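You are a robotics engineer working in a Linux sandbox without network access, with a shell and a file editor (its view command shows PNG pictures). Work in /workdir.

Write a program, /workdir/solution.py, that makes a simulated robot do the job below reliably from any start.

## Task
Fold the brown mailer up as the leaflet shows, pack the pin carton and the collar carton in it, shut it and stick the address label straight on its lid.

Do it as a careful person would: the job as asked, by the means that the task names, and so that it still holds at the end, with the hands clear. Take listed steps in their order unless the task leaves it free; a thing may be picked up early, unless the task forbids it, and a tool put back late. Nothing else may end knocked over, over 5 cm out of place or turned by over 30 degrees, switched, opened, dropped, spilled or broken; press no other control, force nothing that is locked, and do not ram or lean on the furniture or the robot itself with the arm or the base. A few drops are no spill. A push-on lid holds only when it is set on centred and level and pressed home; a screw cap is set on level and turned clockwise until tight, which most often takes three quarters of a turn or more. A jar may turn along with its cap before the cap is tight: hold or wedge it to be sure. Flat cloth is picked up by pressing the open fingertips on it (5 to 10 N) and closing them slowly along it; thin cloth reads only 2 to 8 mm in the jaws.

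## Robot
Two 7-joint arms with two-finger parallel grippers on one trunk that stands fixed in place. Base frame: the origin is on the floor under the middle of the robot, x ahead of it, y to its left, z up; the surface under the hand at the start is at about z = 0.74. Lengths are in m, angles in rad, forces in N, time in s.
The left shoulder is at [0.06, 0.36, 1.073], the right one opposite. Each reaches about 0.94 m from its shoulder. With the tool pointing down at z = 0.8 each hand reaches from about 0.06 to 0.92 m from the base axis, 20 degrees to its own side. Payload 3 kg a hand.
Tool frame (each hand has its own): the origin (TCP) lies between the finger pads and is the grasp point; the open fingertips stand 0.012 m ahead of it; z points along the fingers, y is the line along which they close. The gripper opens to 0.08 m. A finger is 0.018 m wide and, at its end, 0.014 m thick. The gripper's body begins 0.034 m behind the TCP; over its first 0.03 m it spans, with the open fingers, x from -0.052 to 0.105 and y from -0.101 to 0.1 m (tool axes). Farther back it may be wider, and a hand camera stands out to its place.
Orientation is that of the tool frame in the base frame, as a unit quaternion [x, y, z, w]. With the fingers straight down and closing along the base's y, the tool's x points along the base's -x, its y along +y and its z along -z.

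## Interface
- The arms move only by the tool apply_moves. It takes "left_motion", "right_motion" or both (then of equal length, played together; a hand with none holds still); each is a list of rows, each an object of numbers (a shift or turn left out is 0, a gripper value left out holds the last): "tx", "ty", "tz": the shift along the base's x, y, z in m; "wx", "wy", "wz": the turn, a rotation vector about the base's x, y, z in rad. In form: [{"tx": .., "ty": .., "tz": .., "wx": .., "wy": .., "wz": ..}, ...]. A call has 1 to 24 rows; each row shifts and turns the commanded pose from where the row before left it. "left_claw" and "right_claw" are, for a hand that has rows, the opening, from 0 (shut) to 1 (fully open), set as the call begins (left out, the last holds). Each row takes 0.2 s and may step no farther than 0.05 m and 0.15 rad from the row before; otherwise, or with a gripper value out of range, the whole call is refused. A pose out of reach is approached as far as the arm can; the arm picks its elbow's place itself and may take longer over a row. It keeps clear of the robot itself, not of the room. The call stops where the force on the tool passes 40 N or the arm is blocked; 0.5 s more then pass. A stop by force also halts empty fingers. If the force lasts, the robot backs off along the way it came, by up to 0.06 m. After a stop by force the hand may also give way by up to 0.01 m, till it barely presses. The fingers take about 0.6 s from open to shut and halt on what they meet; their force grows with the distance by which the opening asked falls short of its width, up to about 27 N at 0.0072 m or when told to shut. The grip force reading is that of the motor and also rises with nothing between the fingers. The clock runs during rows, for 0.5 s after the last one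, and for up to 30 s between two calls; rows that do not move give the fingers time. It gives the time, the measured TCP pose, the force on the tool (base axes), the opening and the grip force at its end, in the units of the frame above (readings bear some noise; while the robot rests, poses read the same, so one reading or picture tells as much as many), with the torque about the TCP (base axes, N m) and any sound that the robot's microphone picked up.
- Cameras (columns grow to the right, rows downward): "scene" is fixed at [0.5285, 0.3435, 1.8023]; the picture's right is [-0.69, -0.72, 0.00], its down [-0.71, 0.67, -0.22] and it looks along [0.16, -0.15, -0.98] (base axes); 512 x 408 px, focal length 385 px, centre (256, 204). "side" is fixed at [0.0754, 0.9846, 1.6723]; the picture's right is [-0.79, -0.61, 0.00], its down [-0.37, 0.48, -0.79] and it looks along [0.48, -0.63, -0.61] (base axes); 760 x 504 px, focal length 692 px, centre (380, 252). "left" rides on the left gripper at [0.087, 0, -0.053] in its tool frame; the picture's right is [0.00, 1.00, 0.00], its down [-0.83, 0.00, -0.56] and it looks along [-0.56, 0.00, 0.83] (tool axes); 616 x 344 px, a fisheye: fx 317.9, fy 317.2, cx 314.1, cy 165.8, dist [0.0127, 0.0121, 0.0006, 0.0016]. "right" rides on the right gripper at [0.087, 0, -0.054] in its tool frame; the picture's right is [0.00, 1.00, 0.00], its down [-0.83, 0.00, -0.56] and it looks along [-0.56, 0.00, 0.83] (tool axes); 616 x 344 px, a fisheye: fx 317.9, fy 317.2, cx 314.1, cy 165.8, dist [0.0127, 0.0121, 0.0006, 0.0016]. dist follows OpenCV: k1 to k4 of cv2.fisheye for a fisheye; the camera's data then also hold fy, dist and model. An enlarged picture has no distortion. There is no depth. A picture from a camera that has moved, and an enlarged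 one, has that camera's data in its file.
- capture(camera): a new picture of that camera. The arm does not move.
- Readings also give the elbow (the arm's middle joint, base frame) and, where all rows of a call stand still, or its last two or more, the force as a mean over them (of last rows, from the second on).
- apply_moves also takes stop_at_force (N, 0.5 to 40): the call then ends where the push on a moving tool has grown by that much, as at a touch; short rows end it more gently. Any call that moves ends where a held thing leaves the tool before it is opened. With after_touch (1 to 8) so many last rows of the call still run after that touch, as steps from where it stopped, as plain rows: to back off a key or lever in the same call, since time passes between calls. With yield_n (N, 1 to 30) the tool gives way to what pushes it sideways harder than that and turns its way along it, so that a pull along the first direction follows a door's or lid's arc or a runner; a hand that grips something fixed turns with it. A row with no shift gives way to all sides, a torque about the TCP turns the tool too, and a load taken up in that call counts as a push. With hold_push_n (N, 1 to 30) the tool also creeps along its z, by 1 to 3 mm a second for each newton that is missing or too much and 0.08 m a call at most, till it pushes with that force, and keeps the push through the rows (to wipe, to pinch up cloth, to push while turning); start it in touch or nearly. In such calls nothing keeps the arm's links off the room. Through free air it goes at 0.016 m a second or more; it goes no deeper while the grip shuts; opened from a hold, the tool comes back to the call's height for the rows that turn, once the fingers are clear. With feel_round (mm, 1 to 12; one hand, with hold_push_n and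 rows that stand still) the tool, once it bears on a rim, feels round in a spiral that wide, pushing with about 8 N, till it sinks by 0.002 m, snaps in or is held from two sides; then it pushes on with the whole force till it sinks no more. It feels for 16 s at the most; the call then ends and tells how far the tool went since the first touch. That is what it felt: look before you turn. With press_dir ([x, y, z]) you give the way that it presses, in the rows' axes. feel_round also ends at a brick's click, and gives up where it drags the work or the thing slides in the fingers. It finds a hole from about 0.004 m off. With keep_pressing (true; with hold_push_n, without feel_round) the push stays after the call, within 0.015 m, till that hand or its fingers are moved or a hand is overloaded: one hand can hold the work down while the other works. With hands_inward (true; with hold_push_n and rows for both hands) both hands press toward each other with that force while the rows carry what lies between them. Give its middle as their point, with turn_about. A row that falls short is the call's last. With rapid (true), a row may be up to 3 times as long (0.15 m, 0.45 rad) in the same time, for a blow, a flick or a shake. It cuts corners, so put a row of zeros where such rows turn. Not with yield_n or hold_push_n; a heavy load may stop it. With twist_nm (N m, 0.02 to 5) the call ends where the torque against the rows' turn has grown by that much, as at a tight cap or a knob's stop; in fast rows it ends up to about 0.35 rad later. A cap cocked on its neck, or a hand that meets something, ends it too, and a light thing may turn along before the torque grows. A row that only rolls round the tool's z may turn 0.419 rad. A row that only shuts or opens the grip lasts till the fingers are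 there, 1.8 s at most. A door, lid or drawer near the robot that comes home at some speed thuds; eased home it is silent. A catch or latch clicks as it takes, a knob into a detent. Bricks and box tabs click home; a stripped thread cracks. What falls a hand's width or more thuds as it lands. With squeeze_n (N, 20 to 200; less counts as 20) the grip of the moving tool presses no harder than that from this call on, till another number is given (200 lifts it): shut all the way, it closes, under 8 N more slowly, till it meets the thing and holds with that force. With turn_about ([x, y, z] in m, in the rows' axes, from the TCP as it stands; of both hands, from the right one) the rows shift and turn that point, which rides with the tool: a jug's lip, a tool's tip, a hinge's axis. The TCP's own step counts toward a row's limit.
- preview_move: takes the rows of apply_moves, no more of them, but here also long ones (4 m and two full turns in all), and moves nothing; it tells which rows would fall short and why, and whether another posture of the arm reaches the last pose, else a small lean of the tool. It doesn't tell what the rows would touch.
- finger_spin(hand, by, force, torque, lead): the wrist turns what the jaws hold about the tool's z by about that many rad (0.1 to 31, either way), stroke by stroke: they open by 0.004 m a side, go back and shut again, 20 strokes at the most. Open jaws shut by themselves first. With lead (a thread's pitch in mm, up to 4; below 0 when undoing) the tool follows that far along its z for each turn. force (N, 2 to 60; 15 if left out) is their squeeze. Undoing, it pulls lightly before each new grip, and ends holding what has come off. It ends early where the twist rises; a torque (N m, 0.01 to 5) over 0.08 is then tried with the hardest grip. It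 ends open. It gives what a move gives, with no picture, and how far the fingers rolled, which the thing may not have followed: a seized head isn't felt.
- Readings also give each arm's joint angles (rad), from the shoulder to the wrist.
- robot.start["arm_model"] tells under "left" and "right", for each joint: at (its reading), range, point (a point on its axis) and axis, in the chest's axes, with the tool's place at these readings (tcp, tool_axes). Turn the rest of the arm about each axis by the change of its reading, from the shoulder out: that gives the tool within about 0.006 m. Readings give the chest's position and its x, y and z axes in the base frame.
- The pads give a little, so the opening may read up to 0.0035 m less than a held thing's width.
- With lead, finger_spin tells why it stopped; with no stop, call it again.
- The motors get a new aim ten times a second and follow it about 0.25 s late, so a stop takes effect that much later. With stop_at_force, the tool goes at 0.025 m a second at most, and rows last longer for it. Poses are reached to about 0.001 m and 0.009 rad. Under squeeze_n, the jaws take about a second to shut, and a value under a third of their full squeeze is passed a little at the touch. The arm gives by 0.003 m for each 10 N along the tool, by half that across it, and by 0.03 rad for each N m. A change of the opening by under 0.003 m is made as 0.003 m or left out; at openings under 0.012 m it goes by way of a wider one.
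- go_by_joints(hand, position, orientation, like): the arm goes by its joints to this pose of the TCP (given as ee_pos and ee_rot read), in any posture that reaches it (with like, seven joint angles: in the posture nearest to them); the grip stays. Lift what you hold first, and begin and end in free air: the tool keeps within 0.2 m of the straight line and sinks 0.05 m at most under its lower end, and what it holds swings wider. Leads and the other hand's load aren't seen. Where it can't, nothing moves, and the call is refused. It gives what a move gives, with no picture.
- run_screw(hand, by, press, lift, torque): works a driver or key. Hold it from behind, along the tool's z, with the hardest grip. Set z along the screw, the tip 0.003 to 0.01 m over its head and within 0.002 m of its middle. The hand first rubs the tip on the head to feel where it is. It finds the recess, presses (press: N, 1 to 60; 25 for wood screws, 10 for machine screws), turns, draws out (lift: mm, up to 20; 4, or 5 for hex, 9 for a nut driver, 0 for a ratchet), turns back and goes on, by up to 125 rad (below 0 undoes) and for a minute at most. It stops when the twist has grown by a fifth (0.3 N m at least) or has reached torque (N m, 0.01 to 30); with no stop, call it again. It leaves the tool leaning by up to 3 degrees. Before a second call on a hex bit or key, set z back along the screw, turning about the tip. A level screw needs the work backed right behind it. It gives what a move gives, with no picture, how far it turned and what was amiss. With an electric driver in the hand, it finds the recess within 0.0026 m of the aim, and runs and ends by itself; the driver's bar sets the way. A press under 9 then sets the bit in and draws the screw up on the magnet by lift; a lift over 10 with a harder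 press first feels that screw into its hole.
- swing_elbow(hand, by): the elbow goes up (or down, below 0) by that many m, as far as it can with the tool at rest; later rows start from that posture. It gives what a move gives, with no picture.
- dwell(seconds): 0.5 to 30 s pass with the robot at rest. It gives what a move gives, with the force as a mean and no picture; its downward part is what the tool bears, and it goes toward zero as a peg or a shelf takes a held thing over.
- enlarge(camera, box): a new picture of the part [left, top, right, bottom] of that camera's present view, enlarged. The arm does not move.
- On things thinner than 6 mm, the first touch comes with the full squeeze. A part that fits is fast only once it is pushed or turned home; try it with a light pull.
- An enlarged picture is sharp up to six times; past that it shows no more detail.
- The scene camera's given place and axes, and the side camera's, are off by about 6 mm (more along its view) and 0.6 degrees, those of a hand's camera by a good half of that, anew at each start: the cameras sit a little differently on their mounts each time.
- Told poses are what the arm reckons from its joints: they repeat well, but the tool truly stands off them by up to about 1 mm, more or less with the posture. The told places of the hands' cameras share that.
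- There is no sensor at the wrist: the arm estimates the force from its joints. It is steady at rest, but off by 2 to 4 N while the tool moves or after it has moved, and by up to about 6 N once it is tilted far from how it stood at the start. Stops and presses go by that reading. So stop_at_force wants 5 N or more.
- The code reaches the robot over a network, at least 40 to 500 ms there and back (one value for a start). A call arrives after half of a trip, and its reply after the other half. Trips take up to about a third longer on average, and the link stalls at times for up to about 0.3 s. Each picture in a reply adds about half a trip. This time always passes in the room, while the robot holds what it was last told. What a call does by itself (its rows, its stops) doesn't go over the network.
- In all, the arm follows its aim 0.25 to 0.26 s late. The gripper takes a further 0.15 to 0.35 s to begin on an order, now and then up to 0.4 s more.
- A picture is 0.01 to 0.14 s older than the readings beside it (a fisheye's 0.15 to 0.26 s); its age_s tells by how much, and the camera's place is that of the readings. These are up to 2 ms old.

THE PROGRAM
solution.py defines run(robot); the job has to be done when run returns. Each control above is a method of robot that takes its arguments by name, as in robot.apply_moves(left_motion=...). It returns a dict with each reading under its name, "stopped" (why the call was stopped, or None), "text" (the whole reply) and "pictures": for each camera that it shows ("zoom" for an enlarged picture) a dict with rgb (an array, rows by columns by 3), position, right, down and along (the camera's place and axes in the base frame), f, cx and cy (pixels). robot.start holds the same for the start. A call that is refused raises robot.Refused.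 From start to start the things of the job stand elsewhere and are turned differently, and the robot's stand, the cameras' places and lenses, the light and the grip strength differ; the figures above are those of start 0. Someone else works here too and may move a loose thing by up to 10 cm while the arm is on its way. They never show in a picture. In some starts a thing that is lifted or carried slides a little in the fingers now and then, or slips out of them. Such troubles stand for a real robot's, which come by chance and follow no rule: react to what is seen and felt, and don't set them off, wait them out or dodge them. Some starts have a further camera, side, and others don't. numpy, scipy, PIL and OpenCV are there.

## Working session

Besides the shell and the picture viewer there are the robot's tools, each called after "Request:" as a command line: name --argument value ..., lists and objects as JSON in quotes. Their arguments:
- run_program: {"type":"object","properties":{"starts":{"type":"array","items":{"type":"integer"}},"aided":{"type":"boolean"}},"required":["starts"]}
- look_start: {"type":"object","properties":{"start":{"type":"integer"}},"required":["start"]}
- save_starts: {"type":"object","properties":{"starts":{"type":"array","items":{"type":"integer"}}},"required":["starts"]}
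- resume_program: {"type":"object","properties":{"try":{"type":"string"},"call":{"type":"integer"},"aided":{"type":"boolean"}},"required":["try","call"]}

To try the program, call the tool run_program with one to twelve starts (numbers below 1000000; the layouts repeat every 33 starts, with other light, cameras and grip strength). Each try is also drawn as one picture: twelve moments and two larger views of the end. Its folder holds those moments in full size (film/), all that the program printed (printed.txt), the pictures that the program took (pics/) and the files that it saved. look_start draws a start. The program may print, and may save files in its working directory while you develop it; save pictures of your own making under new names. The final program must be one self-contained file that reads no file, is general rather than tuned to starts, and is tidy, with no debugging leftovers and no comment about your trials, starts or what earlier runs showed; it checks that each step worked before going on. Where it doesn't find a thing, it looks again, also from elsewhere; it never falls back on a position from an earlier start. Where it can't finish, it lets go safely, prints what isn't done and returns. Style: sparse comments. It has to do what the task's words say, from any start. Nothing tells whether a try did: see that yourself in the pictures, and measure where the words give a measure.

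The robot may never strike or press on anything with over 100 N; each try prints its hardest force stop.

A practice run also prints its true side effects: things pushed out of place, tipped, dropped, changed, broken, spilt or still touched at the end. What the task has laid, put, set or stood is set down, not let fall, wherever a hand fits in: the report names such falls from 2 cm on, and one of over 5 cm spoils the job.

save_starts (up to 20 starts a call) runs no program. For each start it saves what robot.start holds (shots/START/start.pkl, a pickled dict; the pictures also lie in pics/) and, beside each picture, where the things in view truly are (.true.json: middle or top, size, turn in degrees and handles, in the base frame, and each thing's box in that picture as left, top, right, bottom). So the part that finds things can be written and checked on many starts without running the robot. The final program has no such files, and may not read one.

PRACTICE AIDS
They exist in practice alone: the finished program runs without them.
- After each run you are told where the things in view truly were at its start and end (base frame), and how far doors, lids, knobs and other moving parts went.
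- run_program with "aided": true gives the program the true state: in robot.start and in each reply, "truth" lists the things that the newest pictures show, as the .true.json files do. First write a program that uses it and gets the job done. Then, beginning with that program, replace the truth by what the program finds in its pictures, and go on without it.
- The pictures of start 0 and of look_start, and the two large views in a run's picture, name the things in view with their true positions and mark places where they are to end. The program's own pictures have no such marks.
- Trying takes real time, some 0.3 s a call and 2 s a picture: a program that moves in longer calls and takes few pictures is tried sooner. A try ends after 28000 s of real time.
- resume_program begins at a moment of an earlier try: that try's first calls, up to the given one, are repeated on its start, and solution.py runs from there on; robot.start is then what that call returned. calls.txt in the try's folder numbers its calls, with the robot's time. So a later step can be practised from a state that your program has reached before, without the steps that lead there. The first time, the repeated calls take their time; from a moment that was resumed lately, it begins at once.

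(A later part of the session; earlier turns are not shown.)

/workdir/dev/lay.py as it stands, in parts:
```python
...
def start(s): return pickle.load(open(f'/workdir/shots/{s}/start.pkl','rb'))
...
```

```bash
cd /workdir && tail -n 25 runs/081_start154/calls.txt | cut -c1-330; grep -n "def " solution.py | sed -n 1,200p | tr '\n' ';' | cut -c1-6000
```

```text
713 1425.2 s capture
714 1427.5 s apply_moves
715 1431.1 s apply_moves
716 1436.5 s apply_moves
717 1437.9 s apply_moves
718 1439.6 s go_by_joints
719 1442.5 s go_by_joints
720 1442.5 s enlarge
721 1442.7 s capture
722 1447.1 s apply_moves
723 1447.2 s enlarge
724 1447.3 s capture
725 1450.9 s go_by_joints
726 1452.5 s apply_moves
727 1456.5 s apply_moves
728 1459.3 s apply_moves
729 1461.1 s apply_moves
730 1463.5 s apply_moves
731 1465.1 s apply_moves
732 1470.5 s apply_moves
733 1472.5 s apply_moves
734 1473.3 s apply_moves
735 1474.8 s apply_moves
736 1476.8 s apply_moves
737 1478.6 s apply_moves
33:def cos(a):;37:def sin(a):;41:def wrap(a):;45:def rot(axis, a):;49:def hand_rot(camera, lean=0.0, towards=None):;59:    def __init__(self, x, y, z, yaw):;64:    def point(self, p):;67:    def pose(self, p, q, at=TIP):;79:    def __init__(self, start, hand):;89:    def forward(self, joints):;98:    def forearm(self, joints):;103:    def jacobian(self, joints):;107:    def follow(self, joints, poses):;123:    def brought_to(self, joints, p):;131:    def swings(self, pose, wrist):;154:    def postures(self, poses, level=False, other_arm=np.zeros((1, 3))):;178:    def __init__(self, robot):;189:    def pose(self, hand):;192:    def at(self, hand, point=TIP):;196:    def joints(self, hand):;199:    def force(self, hand):;202:    def width(self, hand):;205:    def sync(self, *hands):;209:    def latest_first(self):;212: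    def rows(self, paths, speed, spin):;228:    def move(self, paths, speed=200, spin=40, rest=0, jaws=None, **options):;247:    def go(self, hand, path, jaws=None, **options):;260:    def entry(self, hand, pose):;268:    def ready(self, hand, poses, level=False):;284:    def by_joints(self, hand, pose, joints):;293:    def in_hops(self, hand, pose, joints):;300:    def reaches(self, hand, poses):;303:    def shifted(self, hand, by):;307:    def open(self, hand, opening):;314:    def pinch(self, hand):;320:    def wait(self, seconds):;323:    def touch_down(self, hand, depth, level):;337:    def press(self, hand, force):;341:    def rise(self, hand, by):;346:    def withdraw(self, hand):;368:def mirrored(half):;372:def slab(outline, low, high):;376:def block(width, depth, low, high):;380:def make_panels():;393:        def side(points):;396:        def strip(x0, y0, x1, y1):;413:def mailer_pieces(frame, folds):;430:    def __init__(self, x, y, yaw, folds):;434:    def height(self, panel):;438:def feeder_pieces(label):;442:def carton_pieces(name, frame):;453:def cells(points):;459:def grown(mask, by):;465:def filled(loops, shape):;472:def on_map(pieces):;477:def sample(image, pixels, beyond=0):;485:    def __init__(self, picture, mount):;512:    def rays(self, points):;516:    def project(self, points):;525:    def mapped(self, image, z=TABLE_Z, beyond=0):;528:    def cast(self, pieces, z):;533:    def outline(self, pieces, step=5):;550:    def edges(self, pieces, kind, reach):;562:        def along(image, further):;573:    def misfit(self, pieces):;583:def fit(views, kind, shape, guess, spread, reaches=(14, 8, 4, 3)):;589:        def errors(trial):;600:def search(view, z, yaws, stencil, place, radius, own, around, allowed=1):;619:def frame_at(values, z=TABLE_Z):;623:def spot_mailer(view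, folds, near=None):;625:    def stencil(frame):;635:def measure_mailer(views, folds, near):;637:    def mailer(values):;650:def spot_carton(view, name, near=None, radius=160):;652:    def stencil(frame):;670:def has_slid(before, after, pose):;679:def carton_inside(view, name, box):;687:def spot_label(view, near=None):;689:    def stencil(frame):;704:def label_in_hand(views, pinch, depth, pitch):;706:    def shape(values):;714:def label_on_lid(views, box):;716:    def shape(values):;724:    def __init__(self, robot):;729:    def view(self, camera):;732:    def close_up(self, point, radius):;741:    def calibrate(self, views, blank):;743:        def shape(values):;753:def rectangle(x0, x1, y0, y1):;757:def rim(pieces, step=15):;767:def placed(points, places):;773:def place_of(frame):;788:    def __init__(self, views, loose, fixed):;798:    def clearance(self, points, places):;802:    def work_place(self, room, yaw, xs, y):;809:    def free_spot(self, beyond, others):;818:    def route(self, pieces, pivot, start, goal):;820:        def line(a, b):;846:def in_nook(nook, place, camera, gap):;854:def off_line(points, a, b):;860:def best_cage(arms, table, way, failed):;862:    def merit(spare):;867:    def hold(shoulder, nook):;892:def next_slide(arms, table, blank, goal, failed):;894:    def onward(start):;913:def slide_blank(arms, holds, way, edge, unmoved):;914:    def pose(hand, place, gap, z):;941:def hold_down(arms, hand, pose_at, force, opening, unmoved):;952:def lift_edge(arms, hand, hinge, end, height, pose_at, top=42):;957:    def on_arc(beyond, a):;961:    def under(a, lean, depth, overlap):;980:def overfold(arms, hand, behind, first, peak):;988:def fold_front(arms, box, unmoved):;989:    def pose_at(out, z, lean):;992:    def behind(a):;1005:def fold_back(arms, box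, unmoved):;1007:    def pose_at(out, z, lean):;1010:    def behind(a):;1030:def wall_pinch(box, s, z, lean, ahead=0):;1034:def pinch_wall(arms, hand, way_in, pose, thickness, unmoved, then=()):;1044:def hold_front(arms, box, s, unmoved, lean=35, then=()):;1050:def leave_wall(arms, box, hand, away=((0, 0, 34), (0, -35, 42))):;1055:def drag_box(arms, box, way, unmoved):;1062:def start_back_ear(arms, box, s):;1064:    def pose(out, y, z=28):;1077:def fold_ear(arms, box, s, end):;1079:    def behind(a):;1085:    def beside(a, out, y, z):;1100:def fold_ears(arms, box, s, unmoved):;1108:def raise_side(arms, box, s, unmoved):;1109:    def pose_at(out, z, lean):;1112:    def behind(a):;1130:def square_back(arms, box, s):;1132:    def pose(y, z):;1143:def astride(box, s, inner, z, opening):;1148:def tip_side(arms, box, s):;1149:    def behind(a):;1159:def regain_side(arms, box, s):;1161:    def pose(out, z, opening, lean):;1172:def roll_side(arms, box, s, lean_back, unmoved):;1186:def seat_tab(arms, box, s):;1207:def fold_wing(arms, box, s, unmoved):;1208:    def radius(a):;1211:    def behind(a, opening, r=None):;1236:def ridge(lid):;1241:def over_lid(box, y, z):;1245:def fold_tuck(arms, box, unmoved):;1247:    def palm_on_edge(tuck, above=0):;1262:def shut_lid(arms, box, unmoved):;1264:    def roof(lid, opening):;1290:def carton_grip(carton, z, lean=0, along=GRIP_AHEAD):;1295:def hold_on(arms, carton):;1305:def carry_path(start, goal, lean):;1310:def take_carton(arms, name, carton, goal, look):;1329:def let_carton_go(arms, name):;1336:
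```

View /workdir/runs/081_start154/film.png

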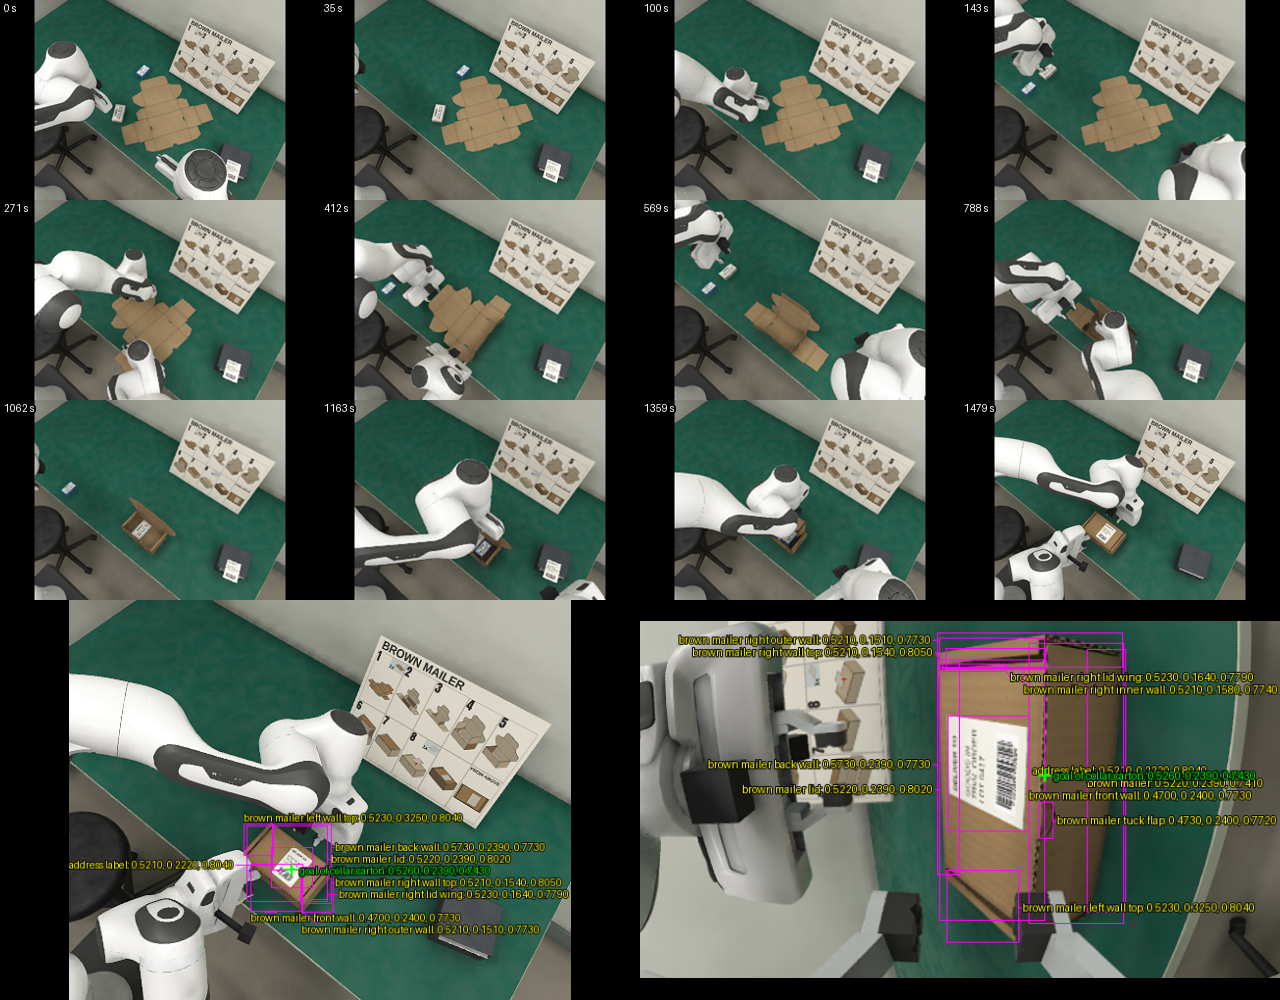

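```bash
cd /workdir && sed -n 175,366p solution.py
```

```text
class Arms:
    def __init__(self, robot):
        self.robot = robot
        self.last = robot.start
        self.chains = {hand: Chain(robot.start, hand) for hand in HANDS}
        self.aim = {}
        self.clicks = 0
        self.laden = set()
        self.pushes = {}
        self.latest = "left"
        self.sync(*HANDS)

    def pose(self, hand):
        return np.array(self.last[hand + "_ee_pos"]) * 1000, Rot.from_quat(self.last[hand + "_ee_rot"])

    def at(self, hand, point=TIP):
        p, q = self.pose(hand)
        return p + q.apply(np.asarray(point, float))

    def joints(self, hand):
        return np.array(self.last[hand + "_joint angles"])

    def force(self, hand):
        return np.array(self.last[hand + "_contact_force"])

    def width(self, hand):
        return self.last[hand + "_grip_width"] * 1000

    def sync(self, *hands):
        for hand in hands:
            self.aim[hand] = self.pose(hand)

    def latest_first(self):
        return self.latest, OTHER[self.latest]

    def rows(self, paths, speed, spin):
        rows = {hand: [] for hand in paths}
        now = dict(self.aim)
        for i in range(max(map(len, paths.values()))):
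            steps = {}
            for hand, path in paths.items():
                p, q = path[min(i, len(path) - 1)]
                steps[hand] = np.r_[(p - now[hand][0]) / 1000, (q * now[hand][1].inv()).as_rotvec()]
                now[hand] = (p, q)
            seconds = max(max(1000 * np.linalg.norm(s[:3]) / speed, math.degrees(np.linalg.norm(s[3:])) / spin)
                          for s in steps.values())
            n = max(1, math.ceil(seconds / 0.2 - 1e-6))
            for hand, s in steps.items():
                rows[hand] += [dict(zip(("tx", "ty", "tz", "wx", "wy", "wz"), map(float, s / n)))] * n
        return rows, now

    def move(self, paths, speed=200, spin=40, rest=0, jaws=None, **options):
        """Runs each hand through its poses. False if the move was stopped."""
        paths = {hand: path if isinstance(path, list) else [path] for hand, path in paths.items()}
        rows, end = self.rows(paths, speed, spin)
        self.latest = next(iter(paths))
        self.pushes = {hand: force for hand, force in self.pushes.items() if hand not in paths}
        for hand, opening in (jaws or {}).items():
            options[hand + "_claw"] = float(np.clip(opening / 80, 0, 1))
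        rows = {hand: r + [{"tx": 0.0}] * rest for hand, r in rows.items()}
        for i in range(0, len(next(iter(rows.values()))), 24):
            chunk = {hand + "_motion": r[i:i + 24] for hand, r in rows.items()}
            self.last = self.robot.apply_moves(**chunk, **options)
            self.clicks += sum(line.startswith("heard") and "click" in line for line in self.last["text"].splitlines())
            if self.last["stopped"] or "out of reach" in self.last["text"]:
                self.sync(*paths)
                return False
        self.aim = end
        return True

    def go(self, hand, path, jaws=None, **options):
        """A move that has to go through. Card that springs out of the jaws ends a call, but does no harm."""
        path = path if isinstance(path, list) else [path]
        for _ in range(4):
            if self.move({hand: path}, jaws=None if jaws is None else {hand: jaws}, **options):
                return
            if "left the tool" not in (self.last["stopped"] or ""):
                break
            if hand in self.laden:
                raise Mishap(f"it slipped out of the {hand} hand")
            path = path[np.argmin([np.linalg.norm(p - self.aim[hand][0]) for p, _ in path]):]
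        raise Mishap(f"the {hand} hand " + ("was stopped" if self.last["stopped"] else "fell short"))

    def entry(self, hand, pose):
        """A pose with the fingers down, high over this one and within easy reach."""
        p, q = pose
        shoulder = 1000 * self.chains[hand].points[0][:2]
        out = p[:2] - shoulder
        return (np.r_[shoulder + out * min(1, 690 / np.linalg.norm(out)), TRAVEL_Z],
                Rot.align_vectors([[0, 0, -1]], [q.apply([0, 0, 1])])[0] * q)

    def ready(self, hand, poses, level=False):
        """Goes, high over everything, to a posture that suits these poses; it ends over the first.

        With level, the hand works lying down and goes straight to the first pose, with its wrist either way up.
        """
        p, q = self.aim[hand]
        if p[2] < TRAVEL_Z - (140 if level else 40):
            self.move({hand: (self.entry(hand, (p, q))[0], q)})
        if not level and poses[0][0][2] < TRAVEL_Z - 20:
            poses = [self.entry(hand, poses[0])] + poses
        other_arm = self.chains[OTHER[hand]].forearm(self.joints(OTHER[hand]))
        for _, joints in self.chains[hand].postures(poses, level, other_arm)[:12:2]:
            if self.by_joints(hand, poses[0], joints) or self.in_hops(hand, poses[0], joints):
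                return
        raise Mishap(f"the {hand} arm can't reach its work")

    def by_joints(self, hand, pose, joints):
        try:
            self.last = self.robot.go_by_joints(hand=hand, position=(pose[0] / 1000).tolist(),
                                                orientation=pose[1].as_quat().tolist(), like=joints.tolist())
        except self.robot.Refused:
            return False
        self.sync(hand)
        return True

    def in_hops(self, hand, pose, joints):
        """Changes the posture bit by bit, so that the fingertips keep to a straight line."""
        chain, p, first = self.chains[hand], self.pose(hand)[0], self.joints(hand)
        for t in np.linspace(0, 1, 3 + int(np.abs(joints - first).max() / 0.7))[1:-1]:
            self.by_joints(hand, *chain.brought_to(first + t * (joints - first), p + t * (pose[0] - p)))
        return self.by_joints(hand, pose, joints)

    def reaches(self, hand, poses):
        return bool(self.chains[hand].postures([self.entry(hand, poses[0])] + poses))

    def shifted(self, hand, by):
        p, q = self.aim[hand]
        return p + by, q

    def open(self, hand, opening):
        self.laden.discard(hand)
        if hand in self.pushes:  # the arm is sprung and would dip
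            self.move({hand: self.shifted(hand, [0, 0, 0.35 * self.pushes[hand]])}, speed=40)
        self.move({hand: self.aim[hand]}, rest=4, jaws={hand: opening})
        self.sync(hand)

    def pinch(self, hand):
        for _ in range(2):
            if self.move({hand: self.aim[hand]}, rest=7, jaws={hand: 0}, squeeze_n=20):
                break
        return self.width(hand)

    def wait(self, seconds):
        self.last = self.robot.dwell(seconds=seconds)

    def touch_down(self, hand, depth, level):
        """Sinks until the hand bears on something, which has to be at about this level."""
        self.sync(hand)
        for _ in range(3):
            if self.move({hand: self.shifted(hand, [0, 0, -depth])}, speed=6, stop_at_force=6):
                break
            if "limit" in (self.last["stopped"] or "") and OTHER[hand] in self.pushes:  # a jolt ends the other's push
                self.press(OTHER[hand], self.pushes[OTHER[hand]])
            lowest = min(self.at(hand, edge)[2] for edge in (TIP_AHEAD, TIP_BEHIND))
            if lowest < level + 2.2:
                return
            depth = lowest - level + 5
        raise Mishap(f"the {hand} hand didn't land where it should")

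    def press(self, hand, force):
        self.move({hand: self.aim[hand]}, rest=8, hold_push_n=force, keep_pressing=True, press_dir=[0, 0, -1])
        self.pushes[hand] = force

    def rise(self, hand, by):
        self.sync(hand)
        self.move({hand: self.shifted(hand, [0, 0, by])}, speed=100)
        self.sync(hand)

    def withdraw(self, hand):
        """Lets go of whatever the hand pinches and backs out along its fingers."""
        self.sync(hand)
        if self.aim[hand][0][2] < TRAVEL_Z - 40:
            self.open(hand, max(self.width(hand) + 12, 30))
            self.move({hand: self.shifted(hand, self.aim[hand][1].apply([0, 0, -70]))}, speed=60)


# The mailer's frame: x along the front wall, y towards the lid, the origin under the middle of the base.
HALF_X, HALF_Y = 88.2, 51.4
EAR_X, WING_X = 85, 77
FRONT_Y, LID_Y, TUCK_Y, END_Y = 115, 114.5, 214.2, 272
TOP_X, INNER_X, END_X = 151.3, 158.1, 220
HEIGHT = 64.6

CARTONS = {"pin carton": (86, 48, 20), "collar carton": (70, 44, 19)}
LABEL = (56, 76)
FEEDER = (120, 118, 75)
LABEL_TO_FEEDER = 45
LABEL_X = 17
```

```bash
cd /workdir && sed -n 1336,1775p solution.py
```

```text
def set_down(arms, name, way, spot, lean):
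    arms.go("left", way, speed=120)
    arms.move({"left": carton_grip(spot, 10, lean)}, speed=25, rest=1, stop_at_force=9)
    let_carton_go(arms, name)


def park_carton(arms, name, carton, spot, look):
    way, lean = take_carton(arms, name, carton, spot, look)
    set_down(arms, name, way, spot, lean)


def pack_carton(arms, name, carton, box, x, look):
    """The carton goes in across the box, as deep as the palm lets it, and back, out of the tuck's way."""
    def pose(x, y, z):
        return box.pose([x, y - GRIP_AHEAD, z], hand_rot(-90, 3))

    beside = Frame(*box.point([-230, -8, 0]), 180 + wrap(box.yaw + 90))
    way, lean = take_carton(arms, name, carton, beside, look)
    if not lean:
        before, pinched = look(), arms.pose("left")
        over = [way[-1], pose(-200, -8, 42), pose(-200, -8, 92), pose(x, -5, 92)]
        arms.go("left", way + over, speed=120, rest=2)
        if not has_slid(before, look(), pinched):
            arms.go("left", [pose(x, 1, 85), pose(x, 1, 76)], speed=50)
            arms.move({"left": [pose(x, 1, 30), pose(x, 4, 22)]}, speed=25, rest=1, stop_at_force=9)
            if arms.at("left")[2] < TABLE_Z + 34:
                let_carton_go(arms, name)
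                arms.go("left", pose(x, -33, 110))
                return
        way = [pose(x, 0, 92)] + over[::-1]
    set_down(arms, name, way, beside, lean)
    raise Mishap(f"the {name} isn't held straight")


def label_pitch(skew):
    return 30 + max(abs(skew) / 7, abs(skew) / 3 - 7)


def label_depth(skew):
    """How far the fingertips stay from the label's middle, where its glue begins."""
    return 24 + 9 * abs(sin(skew))


def label_path(frame, skew, flip, steps):
    """Poses of the hand lying down, jaws over and under the label; a step is (y, back along the fingers, z)."""
    q = rot("x", -label_pitch(skew)) * rot("z", skew) * hand_rot(180 * flip, 90, -90)
    return [frame.pose([back * sin(skew), y - label_depth(skew) - back * cos(skew), z], q) for y, back, z in steps]


def taking_path(label, skew, flip):
    return label_path(label, skew, flip, ((0, 22, 130), (0, 24, 15), (0, 22, 2), (0, 0, 1), (3, 0, 22), (-6, 0, 70),
                                          (-10, 0, 130)))


def laying_path(lid, skew, flip, slope=None):
    """The label hangs from the fingers at this slope, so its far end lands first."""
    length, slope = label_depth(skew) + LABEL[1] / 2, slope or label_pitch(skew) + 4
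    y, z = length * (1 - cos(slope)), length * sin(slope)
    return label_path(lid, skew, flip, ((-16, 0, 180), (y, 0, z + 10), (y, 0, z), (6.5, 0, 24), (3.5, 0, 15),
                                        (8, 0, 24), (8, 22, 28), (8, 47, 36), (8, 70, 70)))


def on_lid(box, x=0, y=0, yaw=0):
    return Frame(*box.point([LABEL_X + x, y, 63]), box.yaw + yaw)


def dab(box, y, z, lean=0, x=0):
    return on_lid(box).pose([x, y, z + 0.7 + 0.045 * y], hand_rot(90, lean), TIP_BEHIND if lean else TIP)


def holding_path(arms, box, hand):
    """The way in for the hand that holds the label's far end down."""
    return [dab(box, 50, 60, 25, -150 * arms.chains[hand].outward), dab(box, 50, 40, 25), dab(box, 33, 5, 25)]


def label_grip(arms, label, box, tried):
    """(hand, skew, flip): a hold, as straight as may be, with which one arm can both take the label and lay it."""
    hands = [OTHER[hand] for hand in HANDS if arms.reaches(hand, holding_path(arms, box, hand))]
    best, grip = -1, None
    for skew, hand, flip in itertools.product((0, 15, -15, 30, -30, 42, -42, 52, -52), hands, (0, 1)):
        cost = abs(skew) / 400 + 0.1 * sum(earlier[:2] == (hand, skew) for earlier in tried)
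        if best < 0.3 - cost:
            take = arms.chains[hand].postures(taking_path(label, skew, flip), True)
            lay = take and arms.chains[hand].postures(laying_path(on_lid(box), skew, flip), True)
            if lay:
                swing = np.abs(take[0][1] - lay[0][1]).max() > 2.5
                merit = min(take[0][0], lay[0][0], 0.3) - cost - 0.12 * swing
                if merit > best:
                    best, grip = merit, (hand, skew, flip)
    if grip is None:
        raise Failed("the arms find no hold on the label")
    return grip


def take_label(arms, label, hand, skew, flip, look):
    path, side = taking_path(label, skew, flip), arms.chains[OTHER[hand]].outward
    watching = [WORLD.pose([*(label.origin[:2] + [-60, 330 * side]), 1048], hand_rot(90 * side, 15))]
    for arm in HANDS[::-1]:
        arms.ready(arm, path if arm == hand else watching, level=arm == hand)
    arms.go(hand, path[1:3], speed=100, jaws=30, rest=2)
    seen = look(OTHER[hand])
    if seen is not None and np.linalg.norm(seen.origin - label.origin) > 8:
        raise Mishap("the label isn't where it was")
    arms.go(hand, path[3], speed=40, rest=1)
    arms.pinch(hand)
    arms.laden.add(hand)
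    arms.go(hand, path[4:], speed=25)


def carry_label(arms, box, hand, skew, flip):
    side = arms.chains[hand].outward
    watching = [box.pose([200 * side, 60, 308], hand_rot(90 - 90 * side))]
    for arm in HANDS:
        arms.ready(arm, laying_path(on_lid(box), skew, flip) if arm == hand else watching, level=arm == hand)


def lay_label(arms, box, hand, skew, flip, in_hand):
    """One hand lays the label's far end on the lid and lets go while the other holds that end down."""
    arms.go(hand, laying_path(on_lid(box), skew, flip)[:2], speed=100, rest=3)
    off = in_hand(Frame(*arms.at(hand), box.yaw), label_depth(skew), label_pitch(skew))
    if off is None:
        raise Failed("the label isn't in the fingers")
    path, holder = laying_path(on_lid(box, *-off[:3]), skew, flip, off[3]), OTHER[hand]
    way_in = holding_path(arms, box, holder)
    arms.ready(holder, way_in)
    arms.go(holder, way_in[0], jaws=16)
    arms.go(hand, path[1:5], speed=15, rest=2)
    arms.go(holder, way_in, speed=100)
    arms.move({holder: dab(box, 33, -6, 25)}, speed=6, stop_at_force=6)
    arms.press(holder, 10)
    arms.laden.discard(hand)
    arms.go(hand, path[5], speed=20, jaws=16, rest=2)
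    arms.go(hand, path[6:], speed=20)
    arms.rise(holder, 20)
    arms.go(holder, way_in[1::-1], speed=100)


def press_label(arms, box, hand):
    arms.ready(hand, [dab(box, 29, 0), dab(box, -30, 0)])
    for y in (29, 14, -1, -16, -30):
        arms.go(hand, [dab(box, y, 15), dab(box, y, 4)], speed=80, jaws=16)
        arms.move({hand: dab(box, y, -5)}, speed=8, rest=3)
        arms.go(hand, dab(box, y, 15), speed=60)


PARKED = {"left": WORLD.pose([380, 600, 1048], hand_rot(135)), "right": WORLD.pose([380, -540, 1048], hand_rot(225))}
TRIES = 6


def both(name, angle):
    return {(name, s): angle for s in (1, -1)}


class Job:
    def __init__(self, robot):
        self.arms = Arms(robot)
        self.eyes = Eyes(robot)
        self.box = self.misfit = self.table = self.places = None
        self.folds, self.cartons = {}, {}

    def park(self):
        for hand in self.arms.latest_first():
            self.arms.ready(hand, [PARKED[hand]])

    def let_go(self):
        for hand in self.arms.latest_first():
            self.arms.withdraw(hand)

    def back_out(self, what, mishap):
        print(f"While trying to {what}: {mishap}.")
        self.let_go()

    def tries(self, what, step):
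        """Repeats a step until it tells that its work is done."""
        for _ in range(TRIES):
            try:
                if step():
                    return
            except Mishap as mishap:
                self.back_out(what, mishap)
        raise Failed(f"couldn't {what}")

    def find(self, what, spot, hands):
        """Looks with the scene camera, then with the hands' cameras from one place after another."""
        found = spot(self.eyes.view("scene"))
        if found is None:
            self.park()
            found = spot(self.eyes.view("scene"))
        for hand in hands:
            side = self.arms.chains[hand].outward
            for x, y, camera in ((430, 500, 180), (430, 250, 180), (400, 30, 180), (620, 450, 110), (620, 150, 110)):
                if found is None:
                    self.arms.ready(hand, [WORLD.pose([x, side * y, 1048], hand_rot(side * camera))])
                    found = spot(self.eyes.view(hand))
                    if found is not None or y == 150:
                        self.park()
        if found is None:
            raise Failed(f"can't find {what}")
        return found

    def watch(self, middle, back=110, aside=300, camera=110, lean=15):
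        """Views of this point from the scene camera and from a hand high up on either side."""
        for hand in self.arms.latest_first():
            side = self.arms.chains[hand].outward
            x, y = np.clip(middle[0] - back, 330, 620), middle[1] + side * aside
            self.arms.ready(hand, [WORLD.pose([x, y, 1048], hand_rot(side * camera, lean))])
        self.arms.wait(0.5)
        return self.views(middle)

    def views(self, middle):
        return [self.eyes.close_up(middle, 300)] + [self.eyes.view(hand) for hand in HANDS]

    def find_mailer(self, folds):
        def spot(view):
            score, *place = spot_mailer(view, folds)
            return frame_at(place) if score > 0.6 else None

        return self.find("the mailer", spot, HANDS)

    def look(self, *others, back=110):
        """Measures the mailer, which has one of these sets of folds, most likely the first, or those that it had."""
        states = (*others, self.folds)
        for _ in range(3):
            views = self.watch(self.box.point([0, 30, 30]), back)
            results = [(*measure_mailer(views, folds, self.box), folds) for folds in states]
            box, misfit, folds = min(results, key=lambda result: result[1] + 60 * (result[2] != states[0]))
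            if misfit < 2500:
                self.box, self.misfit, self.folds = box, misfit, folds
                return
            self.box = self.find_mailer(self.folds)
        raise Failed("the mailer doesn't look as it should")

    def unmoved(self):
        views = [self.eyes.close_up(self.box.point([0, 30, 30]), 300)]
        views += [self.eyes.view(hand) for hand in HANDS if self.arms.pose(hand)[0][2] > TRAVEL_Z - 40]
        misfits = [view.misfit(self.box.pieces) for view in views]
        if max(misfits) > 600 + 3 * self.misfit:
            raise Mishap("the mailer has moved")

    def find_carton(self, name):
        return self.find(f"the {name}", lambda view: spot_carton(view, name), ["left"])

    def left_view(self):
        return self.eyes.view("left")

    def find_label(self):
        return self.find("the label", spot_label, ["right"])

    def survey(self):
        def step():
            self.park()
            views.append(self.eyes.view("scene"))
            blank = self.find_mailer({})
            middle = blank.point([0, 50, 0])
            near = self.watch(middle) + self.watch(middle, 170, 170, 180, 0)
            self.box = self.eyes.calibrate(near, blank)
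            views.extend(near)
            return self.box is not None

        views = []
        self.tries("measure the blank", step)
        self.park()
        self.arms.wait(0.5)
        views += [self.eyes.view(hand) for hand in HANDS]
        self.cartons = {name: self.find_carton(name) for name in CARTONS}
        loose = mailer_pieces(self.box, {}) + [carton_pieces(*carton)[0] for carton in self.cartons.items()]
        self.table = Table(views, loose, feeder_pieces(self.find_label()))
        edge = self.table.edge
        self.places = (self.table.work_place(FIRST_ROOM, 0, edge + np.array([178, 170, 190]), 60),
                       self.table.work_place(SECOND_ROOM, -90, max(560, edge + 85) + np.array([0, -15, 15, -30]), 0))

    def clear_away(self):
        """Sets the cartons aside, beyond the room that the folding takes."""
        way = self.table.route(FLAT_BLANK, 42, self.box, self.places[0])
        limit = 60 + max(placed(rim(FLAT_BLANK), way).imag.max(), self.places[0].origin[1] + 430,
                         self.places[1].origin[1] + 345)

        def step(name):
            self.cartons[name] = carton = self.find_carton(name)
            if carton.origin[1] > limit and hold_on(self.arms, carton)[1] == 0:
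                return True
            others = [frame for other, frame in self.cartons.items() if other != name]
            park_carton(self.arms, name, carton, self.table.free_spot(limit + 15, others), self.left_view)
            self.park()
            return False

        for name in sorted(CARTONS, key=lambda name: -self.cartons[name].origin[1]):
            self.tries(f"set the {name} aside", lambda: step(name))

    def is_at(self, place, within, turned):
        return (np.linalg.norm(self.box.origin - place.origin) < within
                and abs(wrap(self.box.yaw - place.yaw)) < turned)

    def bring_blank(self):
        failed = []
        for _ in range(14):
            self.look()
            if self.is_at(self.places[0], 15, 6):
                return
            holds, way = next_slide(self.arms, self.table, self.box, self.places[0], failed)
            try:
                slide_blank(self.arms, holds, way, self.table.edge, self.unmoved)
            except Mishap as mishap:
                failed.append(tuple(nook for nook, _, _ in holds.values()))
                self.back_out("slide the blank", mishap)
            self.box = self.find_mailer({})
        raise Failed("couldn't slide the blank into reach")

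    def bring_box(self, place):
        def step():
            if not self.is_at(place, 25, 8):
                way = self.table.route(mailer_pieces(WORLD, self.folds), 0, self.box, place)
                try:
                    drag_box(self.arms, self.box, way, self.unmoved)
                    self.box = place
                except Mishap as mishap:
                    self.back_out("drag the box", mishap)
                    self.box = self.find_mailer(self.folds)
                self.look()
            return self.is_at(place, 25, 8)

        self.tries("draw the box into reach", step)

    def fold(self, what, change, step, *how, halfway=(), back=110, clicks=0, by_touch=False):
        """Repeats a step until the mailer is seen with this change and, with by_touch, the step has run through."""
        states = [{**self.folds, **folds} for folds in (change, *halfway)]
        clicks += self.arms.clicks
        for _ in range(TRIES):
            felt = True
            try:
                step(self.arms, self.box, *how, self.unmoved)
            except Mishap as mishap:
                felt = not by_touch
                self.back_out(what, mishap)
            self.look(*states, back=back)
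            if felt and self.folds == states[0] and self.arms.clicks >= clicks:
                return
        raise Failed(f"couldn't {what}")

    def fold_up(self):
        self.bring_blank()
        self.fold("raise the front wall", {"front": 88, **both("front ear", -18)}, fold_front,
                  halfway=[{"front": a} for a in (18, 38, 58, 72)])
        self.fold("raise the back wall", {"back": 81, "tuck": 18, **both("back ear", -10)}, fold_back,
                  halfway=[{"back": a, "tuck": 18} for a in (0, 20, 40, 60)])
        self.bring_box(self.places[1])
        for s in (1, -1):
            front, back = {("front ear", s): 88}, {("back ear", s): 87}
            self.fold("turn the ears in", {**front, **back, "back": 76}, fold_ears, s, halfway=(front, back), back=0)
        for s in (1, -1):
            self.bring_box(self.places[1])
            self.fold("raise a side wall", {("outer", s): 49, ("inner", s): 12}, raise_side, s,
                      halfway=[{("outer", s): a, ("inner", s): 12} for a in (0, 15, 30)])
            self.fold("roll a side wall in", {("outer", s): 90, ("top", s): 91, ("inner", s): 88, "back": 89},
                      roll_side, s, s == 1, halfway=[{("outer", s): 44, ("top", s): 53, ("inner", s): 58}], clicks=1)

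    def is_packed(self, name):
        self.arms.ready("left", [self.box.pose([0, -10, 310], hand_rot(-90))])
        self.arms.wait(0.5)
        return carton_inside(self.left_view(), name, self.box)

    def make_room(self, carton):
        """Draws the box away from a carton that lies too near it for the hand."""
        x, y, _ = self.box.rot.inv().apply(carton.origin - self.box.origin)
        if math.hypot(x, y) < 222:
            self.bring_box(Frame(*self.box.point([-np.sign(x) * min(265 - abs(x), 160), 0, 0]), self.box.yaw))

    def pack(self):
        def step(name, x):
            self.look()
            if not self.is_packed(name):
                self.park()
                carton = self.find_carton(name)
                self.make_room(carton)
                pack_carton(self.arms, name, carton, self.box, x, self.left_view)
            return self.is_packed(name)

        for name, x in zip(CARTONS, (-24, 28)):
            self.bring_box(self.places[1])
            self.tries(f"pack the {name}", lambda: step(name, x))
        self.look()
        self.bring_box(self.places[1])

    def shut(self):
        for s in (1, -1):
            self.fold("fold a wing in", {("wing", s): 93}, fold_wing, s)
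        self.fold("fold the tuck", {"tuck": 50}, fold_tuck)
        self.fold("shut the lid", {"lid": 91.5, "tuck": 88, "back": 91}, shut_lid, by_touch=True,
                  halfway=[{"lid": 30, "tuck": 60}, {"lid": 55, "tuck": 55}, {"lid": 58, "tuck": 106}])

    def take_label(self):
        """Gives the hold that a hand has on the label."""
        def step():
            self.park()
            rough = self.find_label()
            over = WORLD.pose([*(rough.origin[:2] - [30, 0]), 930], hand_rot(180))
            self.arms.ready("right", [over])
            self.arms.go("right", over, jaws=80, rest=2)
            label = spot_label(self.eyes.view("right"), rough)
            if label is None:
                raise Mishap("the label isn't where it was")
            grips.append(label_grip(self.arms, label, self.box, grips))
            take_label(self.arms, label, *grips[-1], lambda camera: spot_label(self.eyes.view(camera), label))
            return True

        grips = []
        self.tries("take the label", step)
        return grips[-1]

    def label(self):
        def views(radius):
            return [self.eyes.close_up(self.box.point([0, 0, 70]), radius), self.eyes.view(OTHER[grip[0]])]

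        grip = self.take_label()
        carry_label(self.arms, self.box, *grip)
        box, misfit = measure_mailer(views(300), self.folds, self.box)
        if misfit < 600 and not self.is_at(box, 4, 3):
            self.box = box
        lay_label(self.arms, self.box, *grip, lambda *hold: label_in_hand(views(150), *hold))
        self.arms.ready(grip[0], [PARKED[grip[0]]])
        press_label(self.arms, self.box, OTHER[grip[0]])
        self.look()
        place = label_on_lid(self.views(self.box.point([0, 0, 65])), self.box)
        self.park()
        if place is None or abs(place[2]) > 8:
            raise Failed("the label doesn't lie straight on the lid")


def run(robot):
    job = Job(robot)
    stages = [("fold the mailer up", (job.survey, job.clear_away, job.fold_up)), ("pack the cartons", (job.pack,)),
              ("shut the mailer", (job.shut,)), ("stick the label on", (job.label,))]
    try:
        while stages:
            for step in stages[0][1]:
                step()
            del stages[0]
    except (Failed, Mishap, robot.Refused) as trouble:
        print(f"Stopped: {trouble}. Not done: {', '.join(name for name, _ in stages)}.")
        job.let_go()
```

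```bash
cd /workdir && cat dev/mkres.py; echo ----; cat dev/build.sh; echo ----; cat dev/ed.py; echo ----; cat dev/final.py | head -40; ls src; ls runs/081_start154; sed -n 76,174p solution.py
```

```text
# usage: mkres.py try call 'code'  -> dev/x.py that restores the job state as of the last look before that call
import sys,pickle,numpy as np,base64,zlib
t,call,code=sys.argv[1],int(sys.argv[2]),sys.argv[3]
S=pickle.load(open(f'/workdir/runs/{t}/survey.pkl','rb')); L=[l for l in pickle.load(open(f'/workdir/runs/{t}/looks.pkl','rb')) if l['n']<=call+1]
S['table']['room']=S['table']['room'].astype(np.int16)
if L: S['look']={k:L[-1][k] for k in ('states','near','result') if k in L[-1]}
blob=base64.b64encode(zlib.compress(pickle.dumps(S))).decode()
open('/workdir/dev/x.py','w').write(f'''
def run(robot):
    import base64, zlib
    S = pickle.loads(zlib.decompress(base64.b64decode("{blob}")))
    job = Job(dbg_wrap(robot)); A = job.arms
    job.eyes.mounts[:] = S['mounts']; job.table = Table.__new__(Table); job.table.__dict__ = S['table']
    job.places = [frame_at(p) for p in S['places']]; job.cartons = {{n: frame_at(p) for n, p in S['cartons'].items()}}; job.box = frame_at(S['box'])
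    if 'look' in S:
        r = S['look'].get('result') or (S['look']['near'], S['look']['states'][0], S['look']['states'][0])
        job.box, job.folds = Mailer(*r[0], r[1] if isinstance(r[1], dict) else {{}}), r[2]
        if not isinstance(r[1], dict): job.box.pieces = r[1]
    job.misfit = 0; dbg_survey(job)
    try:
'''+''.join('        '+l+'\n' for l in code.split('\n'))+'''    except (Failed, Mishap) as e: print('FAILED', e)
    dbg_end(job)
''')
----
cd /workdir; cat src/a_motion.py src/b_model.py src/c_sight.py src/d_plan.py src/e_steps.py src/f_job.py src/dbg.py $1 > solution.py; python3 -m py_compile solution.py; python3 -m pyflakes solution.py 2>/dev/null | head
----
def sub(p, pairs):
    s=open(p).read()
    for a,b in pairs:
        assert s.count(a)==1,(p,a,s.count(a))
        s=s.replace(a,b)
    open(p,'w').write(s)
def between(p, a, b, new):
    s=open(p).read(); i=s.index(a); j=s.index(b,i) if b else len(s)
    open(p,'w').write(s[:i]+new+s[j:])
----
import re
parts = ['a_motion', 'b_model', 'c_sight', 'd_plan', 'e_steps', 'f_job']
text = ''.join(open(f'/workdir/src/{p}.py').read() for p in parts)
lines = [l for l in text.split('\n') if not re.match(r'\s*(note|dbg_look|dbg_survey|dbg_end|dbg_force)\(', l)]
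text = '\n'.join(lines).replace('dbg_wrap(robot)', 'robot')
assert 'dbg' not in text and 'note(' not in text and 'terr(' not in text
open('/workdir/solution.py', 'w').write(text.rstrip('\n') + '\n')
print('long lines', [(i + 1, len(l)) for i, l in enumerate(text.split('\n')) if len(l) > 120])
a_motion.py
b_model.py
c_sight.py
d_plan.py
dbg.py
e_steps.py
f_job.py
r.py
calls.txt
film
film.png
pics
printed.txt
solution.py
class Chain:
    """One arm's joints. It tells from which posture a path keeps clear of their ends."""

    def __init__(self, start, hand):
        model = start["arm_model"][hand]
        chest, axes = np.array(start["chest position"]), np.array(start["chest axes"])
        self.outward = 1 if hand == "left" else -1
        self.zero, self.range = np.array(model["at"]), np.array(model["range"])
        self.points = chest + np.array(model["point"]) @ axes
        self.axes = np.array(model["axis"]) @ axes
        self.axes /= np.linalg.norm(self.axes, axis=1)[:, None]
        self.tcp, self.tool = chest + np.array(model["tcp"]) @ axes, (np.array(model["tool_axes"]) @ axes).T

    def forward(self, joints):
        turn, shift, points, axes = np.eye(3), np.zeros(3), [], []
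        for point, axis, by in zip(self.points, self.axes, joints - self.zero):
            points.append(turn @ point + shift)
            axes.append(turn @ axis)
            step = cv2.Rodrigues(axes[-1] * by)[0]
            turn, shift = step @ turn, step @ (shift - points[-1]) + points[-1]
        return turn @ self.tcp + shift, turn @ self.tool, np.array(points), np.array(axes)

    def forearm(self, joints):
        """Points from the elbow to the last joint."""
        points = self.forward(joints)[2]
        return np.vstack([np.linspace(points[3], points[5], 6), points[6]])

    def jacobian(self, joints):
        tcp, tool, points, axes = self.forward(joints)
        return tcp, tool, np.vstack([np.cross(axes, tcp - points).T, 0.3 * axes.T])

    def follow(self, joints, poses):
        """The joint angles along a path, each step taken with the least joint motion; None if out of reach."""
        trace = []
        for p, q in poses:
            for _ in range(80):
                tcp, tool, J = self.jacobian(joints)
                error = np.r_[p / 1000 - tcp, 0.3 * cv2.Rodrigues(q.as_matrix() @ tool.T)[0].ravel()]
                size = np.linalg.norm(error)
                if size < 0.002:
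                    break
                joints = joints + J.T @ np.linalg.solve(J @ J.T + 1e-4 * np.eye(6), error * min(1, 0.03 / size))
                trace.append(joints)
            else:
                return None
        return np.array(trace or [joints])

    def brought_to(self, joints, p):
        """The pose and the joints once the shoulder and the elbow have brought the tool to this point."""
        for _ in range(20):
            tcp, tool, J = self.jacobian(joints)
            step = np.r_[0.5 * np.linalg.pinv(J[:3, :4], 0.02) @ (p / 1000 - tcp), 0, 0, 0]
            joints = np.clip(joints + step, self.range[:, 0] + 0.1, self.range[:, 1] - 0.1)
        return (1000 * tcp, Rot.from_matrix(tool)), joints

    def swings(self, pose, wrist):
        """The postures that the arm passes through as its elbow swings with the tool held at this pose."""
        p, q = pose
        reach = p / 1000 - self.points[0]
        seed = np.array([math.atan2(reach[1], reach[0]), 0.3, 0, 2, wrist, 1, -0.8])
        _, tool, _, axes = self.forward(seed)
        roll = (Rot.align_vectors([tool[:, 2]], [q.apply([0, 0, 1])])[0] * q).apply([1, 0, 0]) @ tool
        seed[6] += math.atan2(roll[1], roll[0]) * np.sign(axes[6] @ tool[:, 2])
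        first = self.follow(seed, [pose])
        if first is None:
            return
        yield first[-1]
        for sign in (1, -1):
            joints, way = first[-1], sign * np.linalg.svd(self.jacobian(first[-1])[2])[2][-1]
            for _ in range(8):
                free = np.linalg.svd(self.jacobian(joints)[2])[2][-1]
                way = free * np.sign(free @ way)
                trace = self.follow(joints + 0.35 * way, [pose])
                if trace is None:
                    break
                joints = trace[-1]
                yield joints

    def postures(self, poses, level=False, other_arm=np.zeros((1, 3))):
        """(merit, joints) for the first pose, the roomiest for the whole path first."""
        found = []
        for wrist in (0, -2, 2) if level else (0,):
            for joints in self.swings(poses[0], wrist):
                joints = joints - 2 * np.pi * np.round((joints - self.range.mean(1)) / (2 * np.pi))
                trace = self.follow(joints, poses)
                if trace is None:
                    continue
                points = np.array([self.forearm(j) for j in trace[::-3]])
                gap = np.linalg.norm(points[:, :-1, None] - other_arm, axis=-1).min()
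                from_other = np.linalg.norm(points[..., :2] - self.points[0, :2] * [1, -1], axis=-1).min()
                to_ends = min((trace - self.range[:, 0]).min(), (self.range[:, 1] - trace).min())
                room = min(to_ends, 4 * from_other - 0.7, 0.5)
                x, y, z = points[:, 0].T
                off_trunk = not level or ((x > 0.06) | (abs(y) > 0.22)).all()
                if room > 0.03 and z.min() > 1 and off_trunk:
                    twist = 0.05 * abs(joints[2]) + (0 if level else 0.1 * np.abs(trace[:, 4]).max())
                    crowding = np.clip(15 * (0.22 - gap), 0, 0.4) + 15 * max(1.05 - z.min(), 0)
                    found.append((room - twist - crowding, joints))
        return sorted(found, key=lambda f: -f[0])
```

```bash
cd /workdir && cat > solution.py <<'E'
import numpy as np
from scipy.spatial.transform import Rotation as Rot
def run(robot):
    print(robot.start["text"][:2500])
    for d in ([-0.03,0,0],[0,0,0.04],[-0.02,0,0.03],[0,-0.04,0],[-0.02,-0.03,0],[0,0.04,0],[0,0,0.15],[0,-0.15,0.1]):
        r = robot.preview_move(right_motion=[dict(tx=d[0],ty=d[1],tz=d[2])])
        print(d, r["text"][:400].replace("\n"," | "))
E
```

```text
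(no output)
```

Request:
resume_program --try "081_start154" --call 732 --aided false

```text
start 154: the program ran to its end; ended at 1485 s after 8 calls; force stops 2, the hardest at 50 N; side effects: pk box on the floor; pk collars was dropped, not set down; pk label does not stay where it was left; collar carton was let fall 8 cm into its place; picture: runs/082_start154/film.png
truly, at the start (base frame, m): brown mailer middle [0.638, 0.187, 0.741], turned -35.0 degrees; pin carton middle [0.531, 0.405, 0.75], turned -151.0 degrees; brown mailer inside top [0.64, 0.19, 0.743], turned -35.0 degrees; collar carton middle [0.796, 0.471, 0.749], turned -180.0 degrees; address label middle [0.608, -0.156, 0.815], turned -75.0 degrees; brown mailer left inner wall middle [0.484, 0.296, 0.741], turned to -0.0 degrees (shut 90.0, open 0.0); brown mailer left wall top middle [0.512, 0.276, 0.741], turned to -0.0 degrees (shut 90.0, open 0.0); brown mailer left back ear middle [0.597, 0.315, 0.741], turned to 0.0 degrees (shut 90.0, open 0.0); brown mailer left outer wall middle [0.54, 0.256, 0.741], turned to -0.0 degrees (shut 90.0, open 0.0); brown mailer left lid wing middle [0.651, 0.379, 0.741], turned to 0.0 degrees (shut 90.0, open 0.0); brown mailer left front ear middle [0.503, 0.182, 0.741], turned to -0.0 degrees (shut 90.0, open 0.0); brown mailer back wall middle [0.686, 0.255, 0.741], turned to -0.0 degrees (shut 90.0, open 0.0); brown mailer lid middle [0.733, 0.321, 0.741], turned to -0.0 degrees (shut 90.0, open 0.0); label feeder middle [0.652, -0.144, 0.777], turned -75.0 degrees; brown mailer front wall middle [0.59, 0.119, 0.741], turned to 0.0 degrees (shut 90.0, open 0.0); brown mailer tuck flap middle [0.778, 0.384, 0.741], turned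 to -0.0 degrees (shut 90.0, open 0.0)
truly, at the end (base frame, m): brown mailer middle [-0.16, 0.728, 0.001], turned 128.0 degrees; pin carton middle [0.528, 0.372, 0.75], turned 176.0 degrees; brown mailer inside top [-0.163, 0.725, 0.003], turned 128.0 degrees; collar carton middle [0.526, 0.321, 0.749], turned 175.0 degrees; address label middle [0.428, 0.251, 0.834], turned -109.0 degrees; label feeder middle [0.652, -0.144, 0.777], turned -75.0 degrees; leaflet middle [0.982, 0.152, 0.873], turned -90.0 degrees
truly, parts that move: brown mailer left inner wall turns from 90 (shut) to 0 (open) degrees: -0 at the start, -0 to 110.8 on the way, 92 at the end; brown mailer left wall top turns from 90 (shut) to 0 (open) degrees: -0 at the start, -0.3 to 98.7 on the way, 83.4 at the end; brown mailer left back ear turns from 90 (shut) to 0 (open) degrees: 0 at the start, -25.6 to 149.1 on the way, 89.4 at the end; brown mailer left outer wall turns from 90 (shut) to 0 (open) degrees: -0 at the start, -0.3 to 90.4 on the way, 89.5 at the end; brown mailer left lid wing turns from 90 (shut) to 0 (open) degrees: 0 at the start, 0 to 0.1 on the way, 0 at the end; brown mailer left front ear turns from 90 (shut) to 0 (open) degrees: -0 at the start, -28.2 to 151.2 on the way, 89.4 at the end; brown mailer back wall turns from 90 (shut) to 0 (open) degrees: -0 at the start, -0 to 147.4 on the way, 89.4 at the end; brown mailer lid turns from 90 (shut) to 0 (open) degrees: -0 at the start, -0.4 to 11.3 on the way, -0.4 at the end
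77, -0.008, -0.214, -0.002]
left_contact_force: [-0.5, 0.3, 2.1]
left_still pressing with: 10
left_ft_torque: [-0.04, -0.42, -0.11]
left_grip_width: 0.0174
left_grasp_force: 0.1
left_joint angles: [2.375, -1.091, -2.053, 1.951, -0.871, 1.269, -2.354]
left_elbow: [0.325, 0.5138, 1.185]
right_ee_pos: [0.4242, 0.2462, 0.8768]
right_ee_rot: [-0.558, 0.668, -0.424, 0.25]
right_contact_force: [4.1, -1.4, -1.9]
right_ft_torque: [-0.18, -0.26, 0.06]
right_grip_width: 0.0163
right_grasp_force: 0.1
right_joint angles: [1.243, 0.813, 0.002, 1.503, -1.148, 1.223, 0.511]
right_elbow: [0.1521, -0.089, 1.2299]
right hand out of reach, approached as far as the arm can: row 24 (row 24: the arm would meet the other arm; short by 0.004 m and 0.0 rad)
right joints allow a turn about the tool's z of: [1.396, -4.189]
chest position: [0.0001, -0.0001, 1.0728]
chest axes: [[1.0, 0.0, 0.0], [0.0, 1.0, 0.0], [0.0, 0.0, 1.0]]
stops so far: 2, the hardest at 50 N
[-0.03, 0, 0] right hand would fall short: row 1 (row 1: the arm would meet the other arm; short by 0.03 m and 0.0 rad; no clear posture reaches the last pose from here; it does with the tool turned by [0.14, 0.506, -0.07] rad about the base axes)
[0, 0, 0.04] right hand would fall short: row 1 (row 1: the arm would meet the other arm; short by 0.04 m and 0.0 rad; no clear posture reaches the last pose from here; it does with the tool turned by [0.14, 0.175, 0.122] rad about the base axes)
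[-0.02, 0, 0.03] right hand would fall short: row 1 (row 1: the arm would meet the other arm; short by 0.036 m and 0.0 rad; no clear posture reaches the last pose from here; it does with the tool turned by [0.07, 0.244, -0.035] rad about the base axes)
[0, -0.04, 0] every row is in reach
[-0.02, -0.03, 0] right hand would fall short: row 1 (row 1: the arm would meet the other arm; short by 0.036 m and 0.0 rad; no clear posture reaches the last pose from here; it does with the tool turned by [-0.07, -0.244, 0.035] rad about the base axes)
[0, 0.04, 0] right hand would fall short: row 1 (row 1: the arm would meet the other arm; short by 0.04 m and 0.0 rad; another posture of the arm reaches the last pose)
[0, 0, 0.15] right hand would fall short: row 1 (row 1: the arm would meet the other arm; short by 0.15 m and 0.0 rad; another posture of the arm reaches the last pose)
[0, -0.15, 0.1] right hand would fall short: row 1 (row 1: the arm would meet the other arm; short by 0.179 m and 0.0 rad; another posture of the arm reaches the last pose)
```

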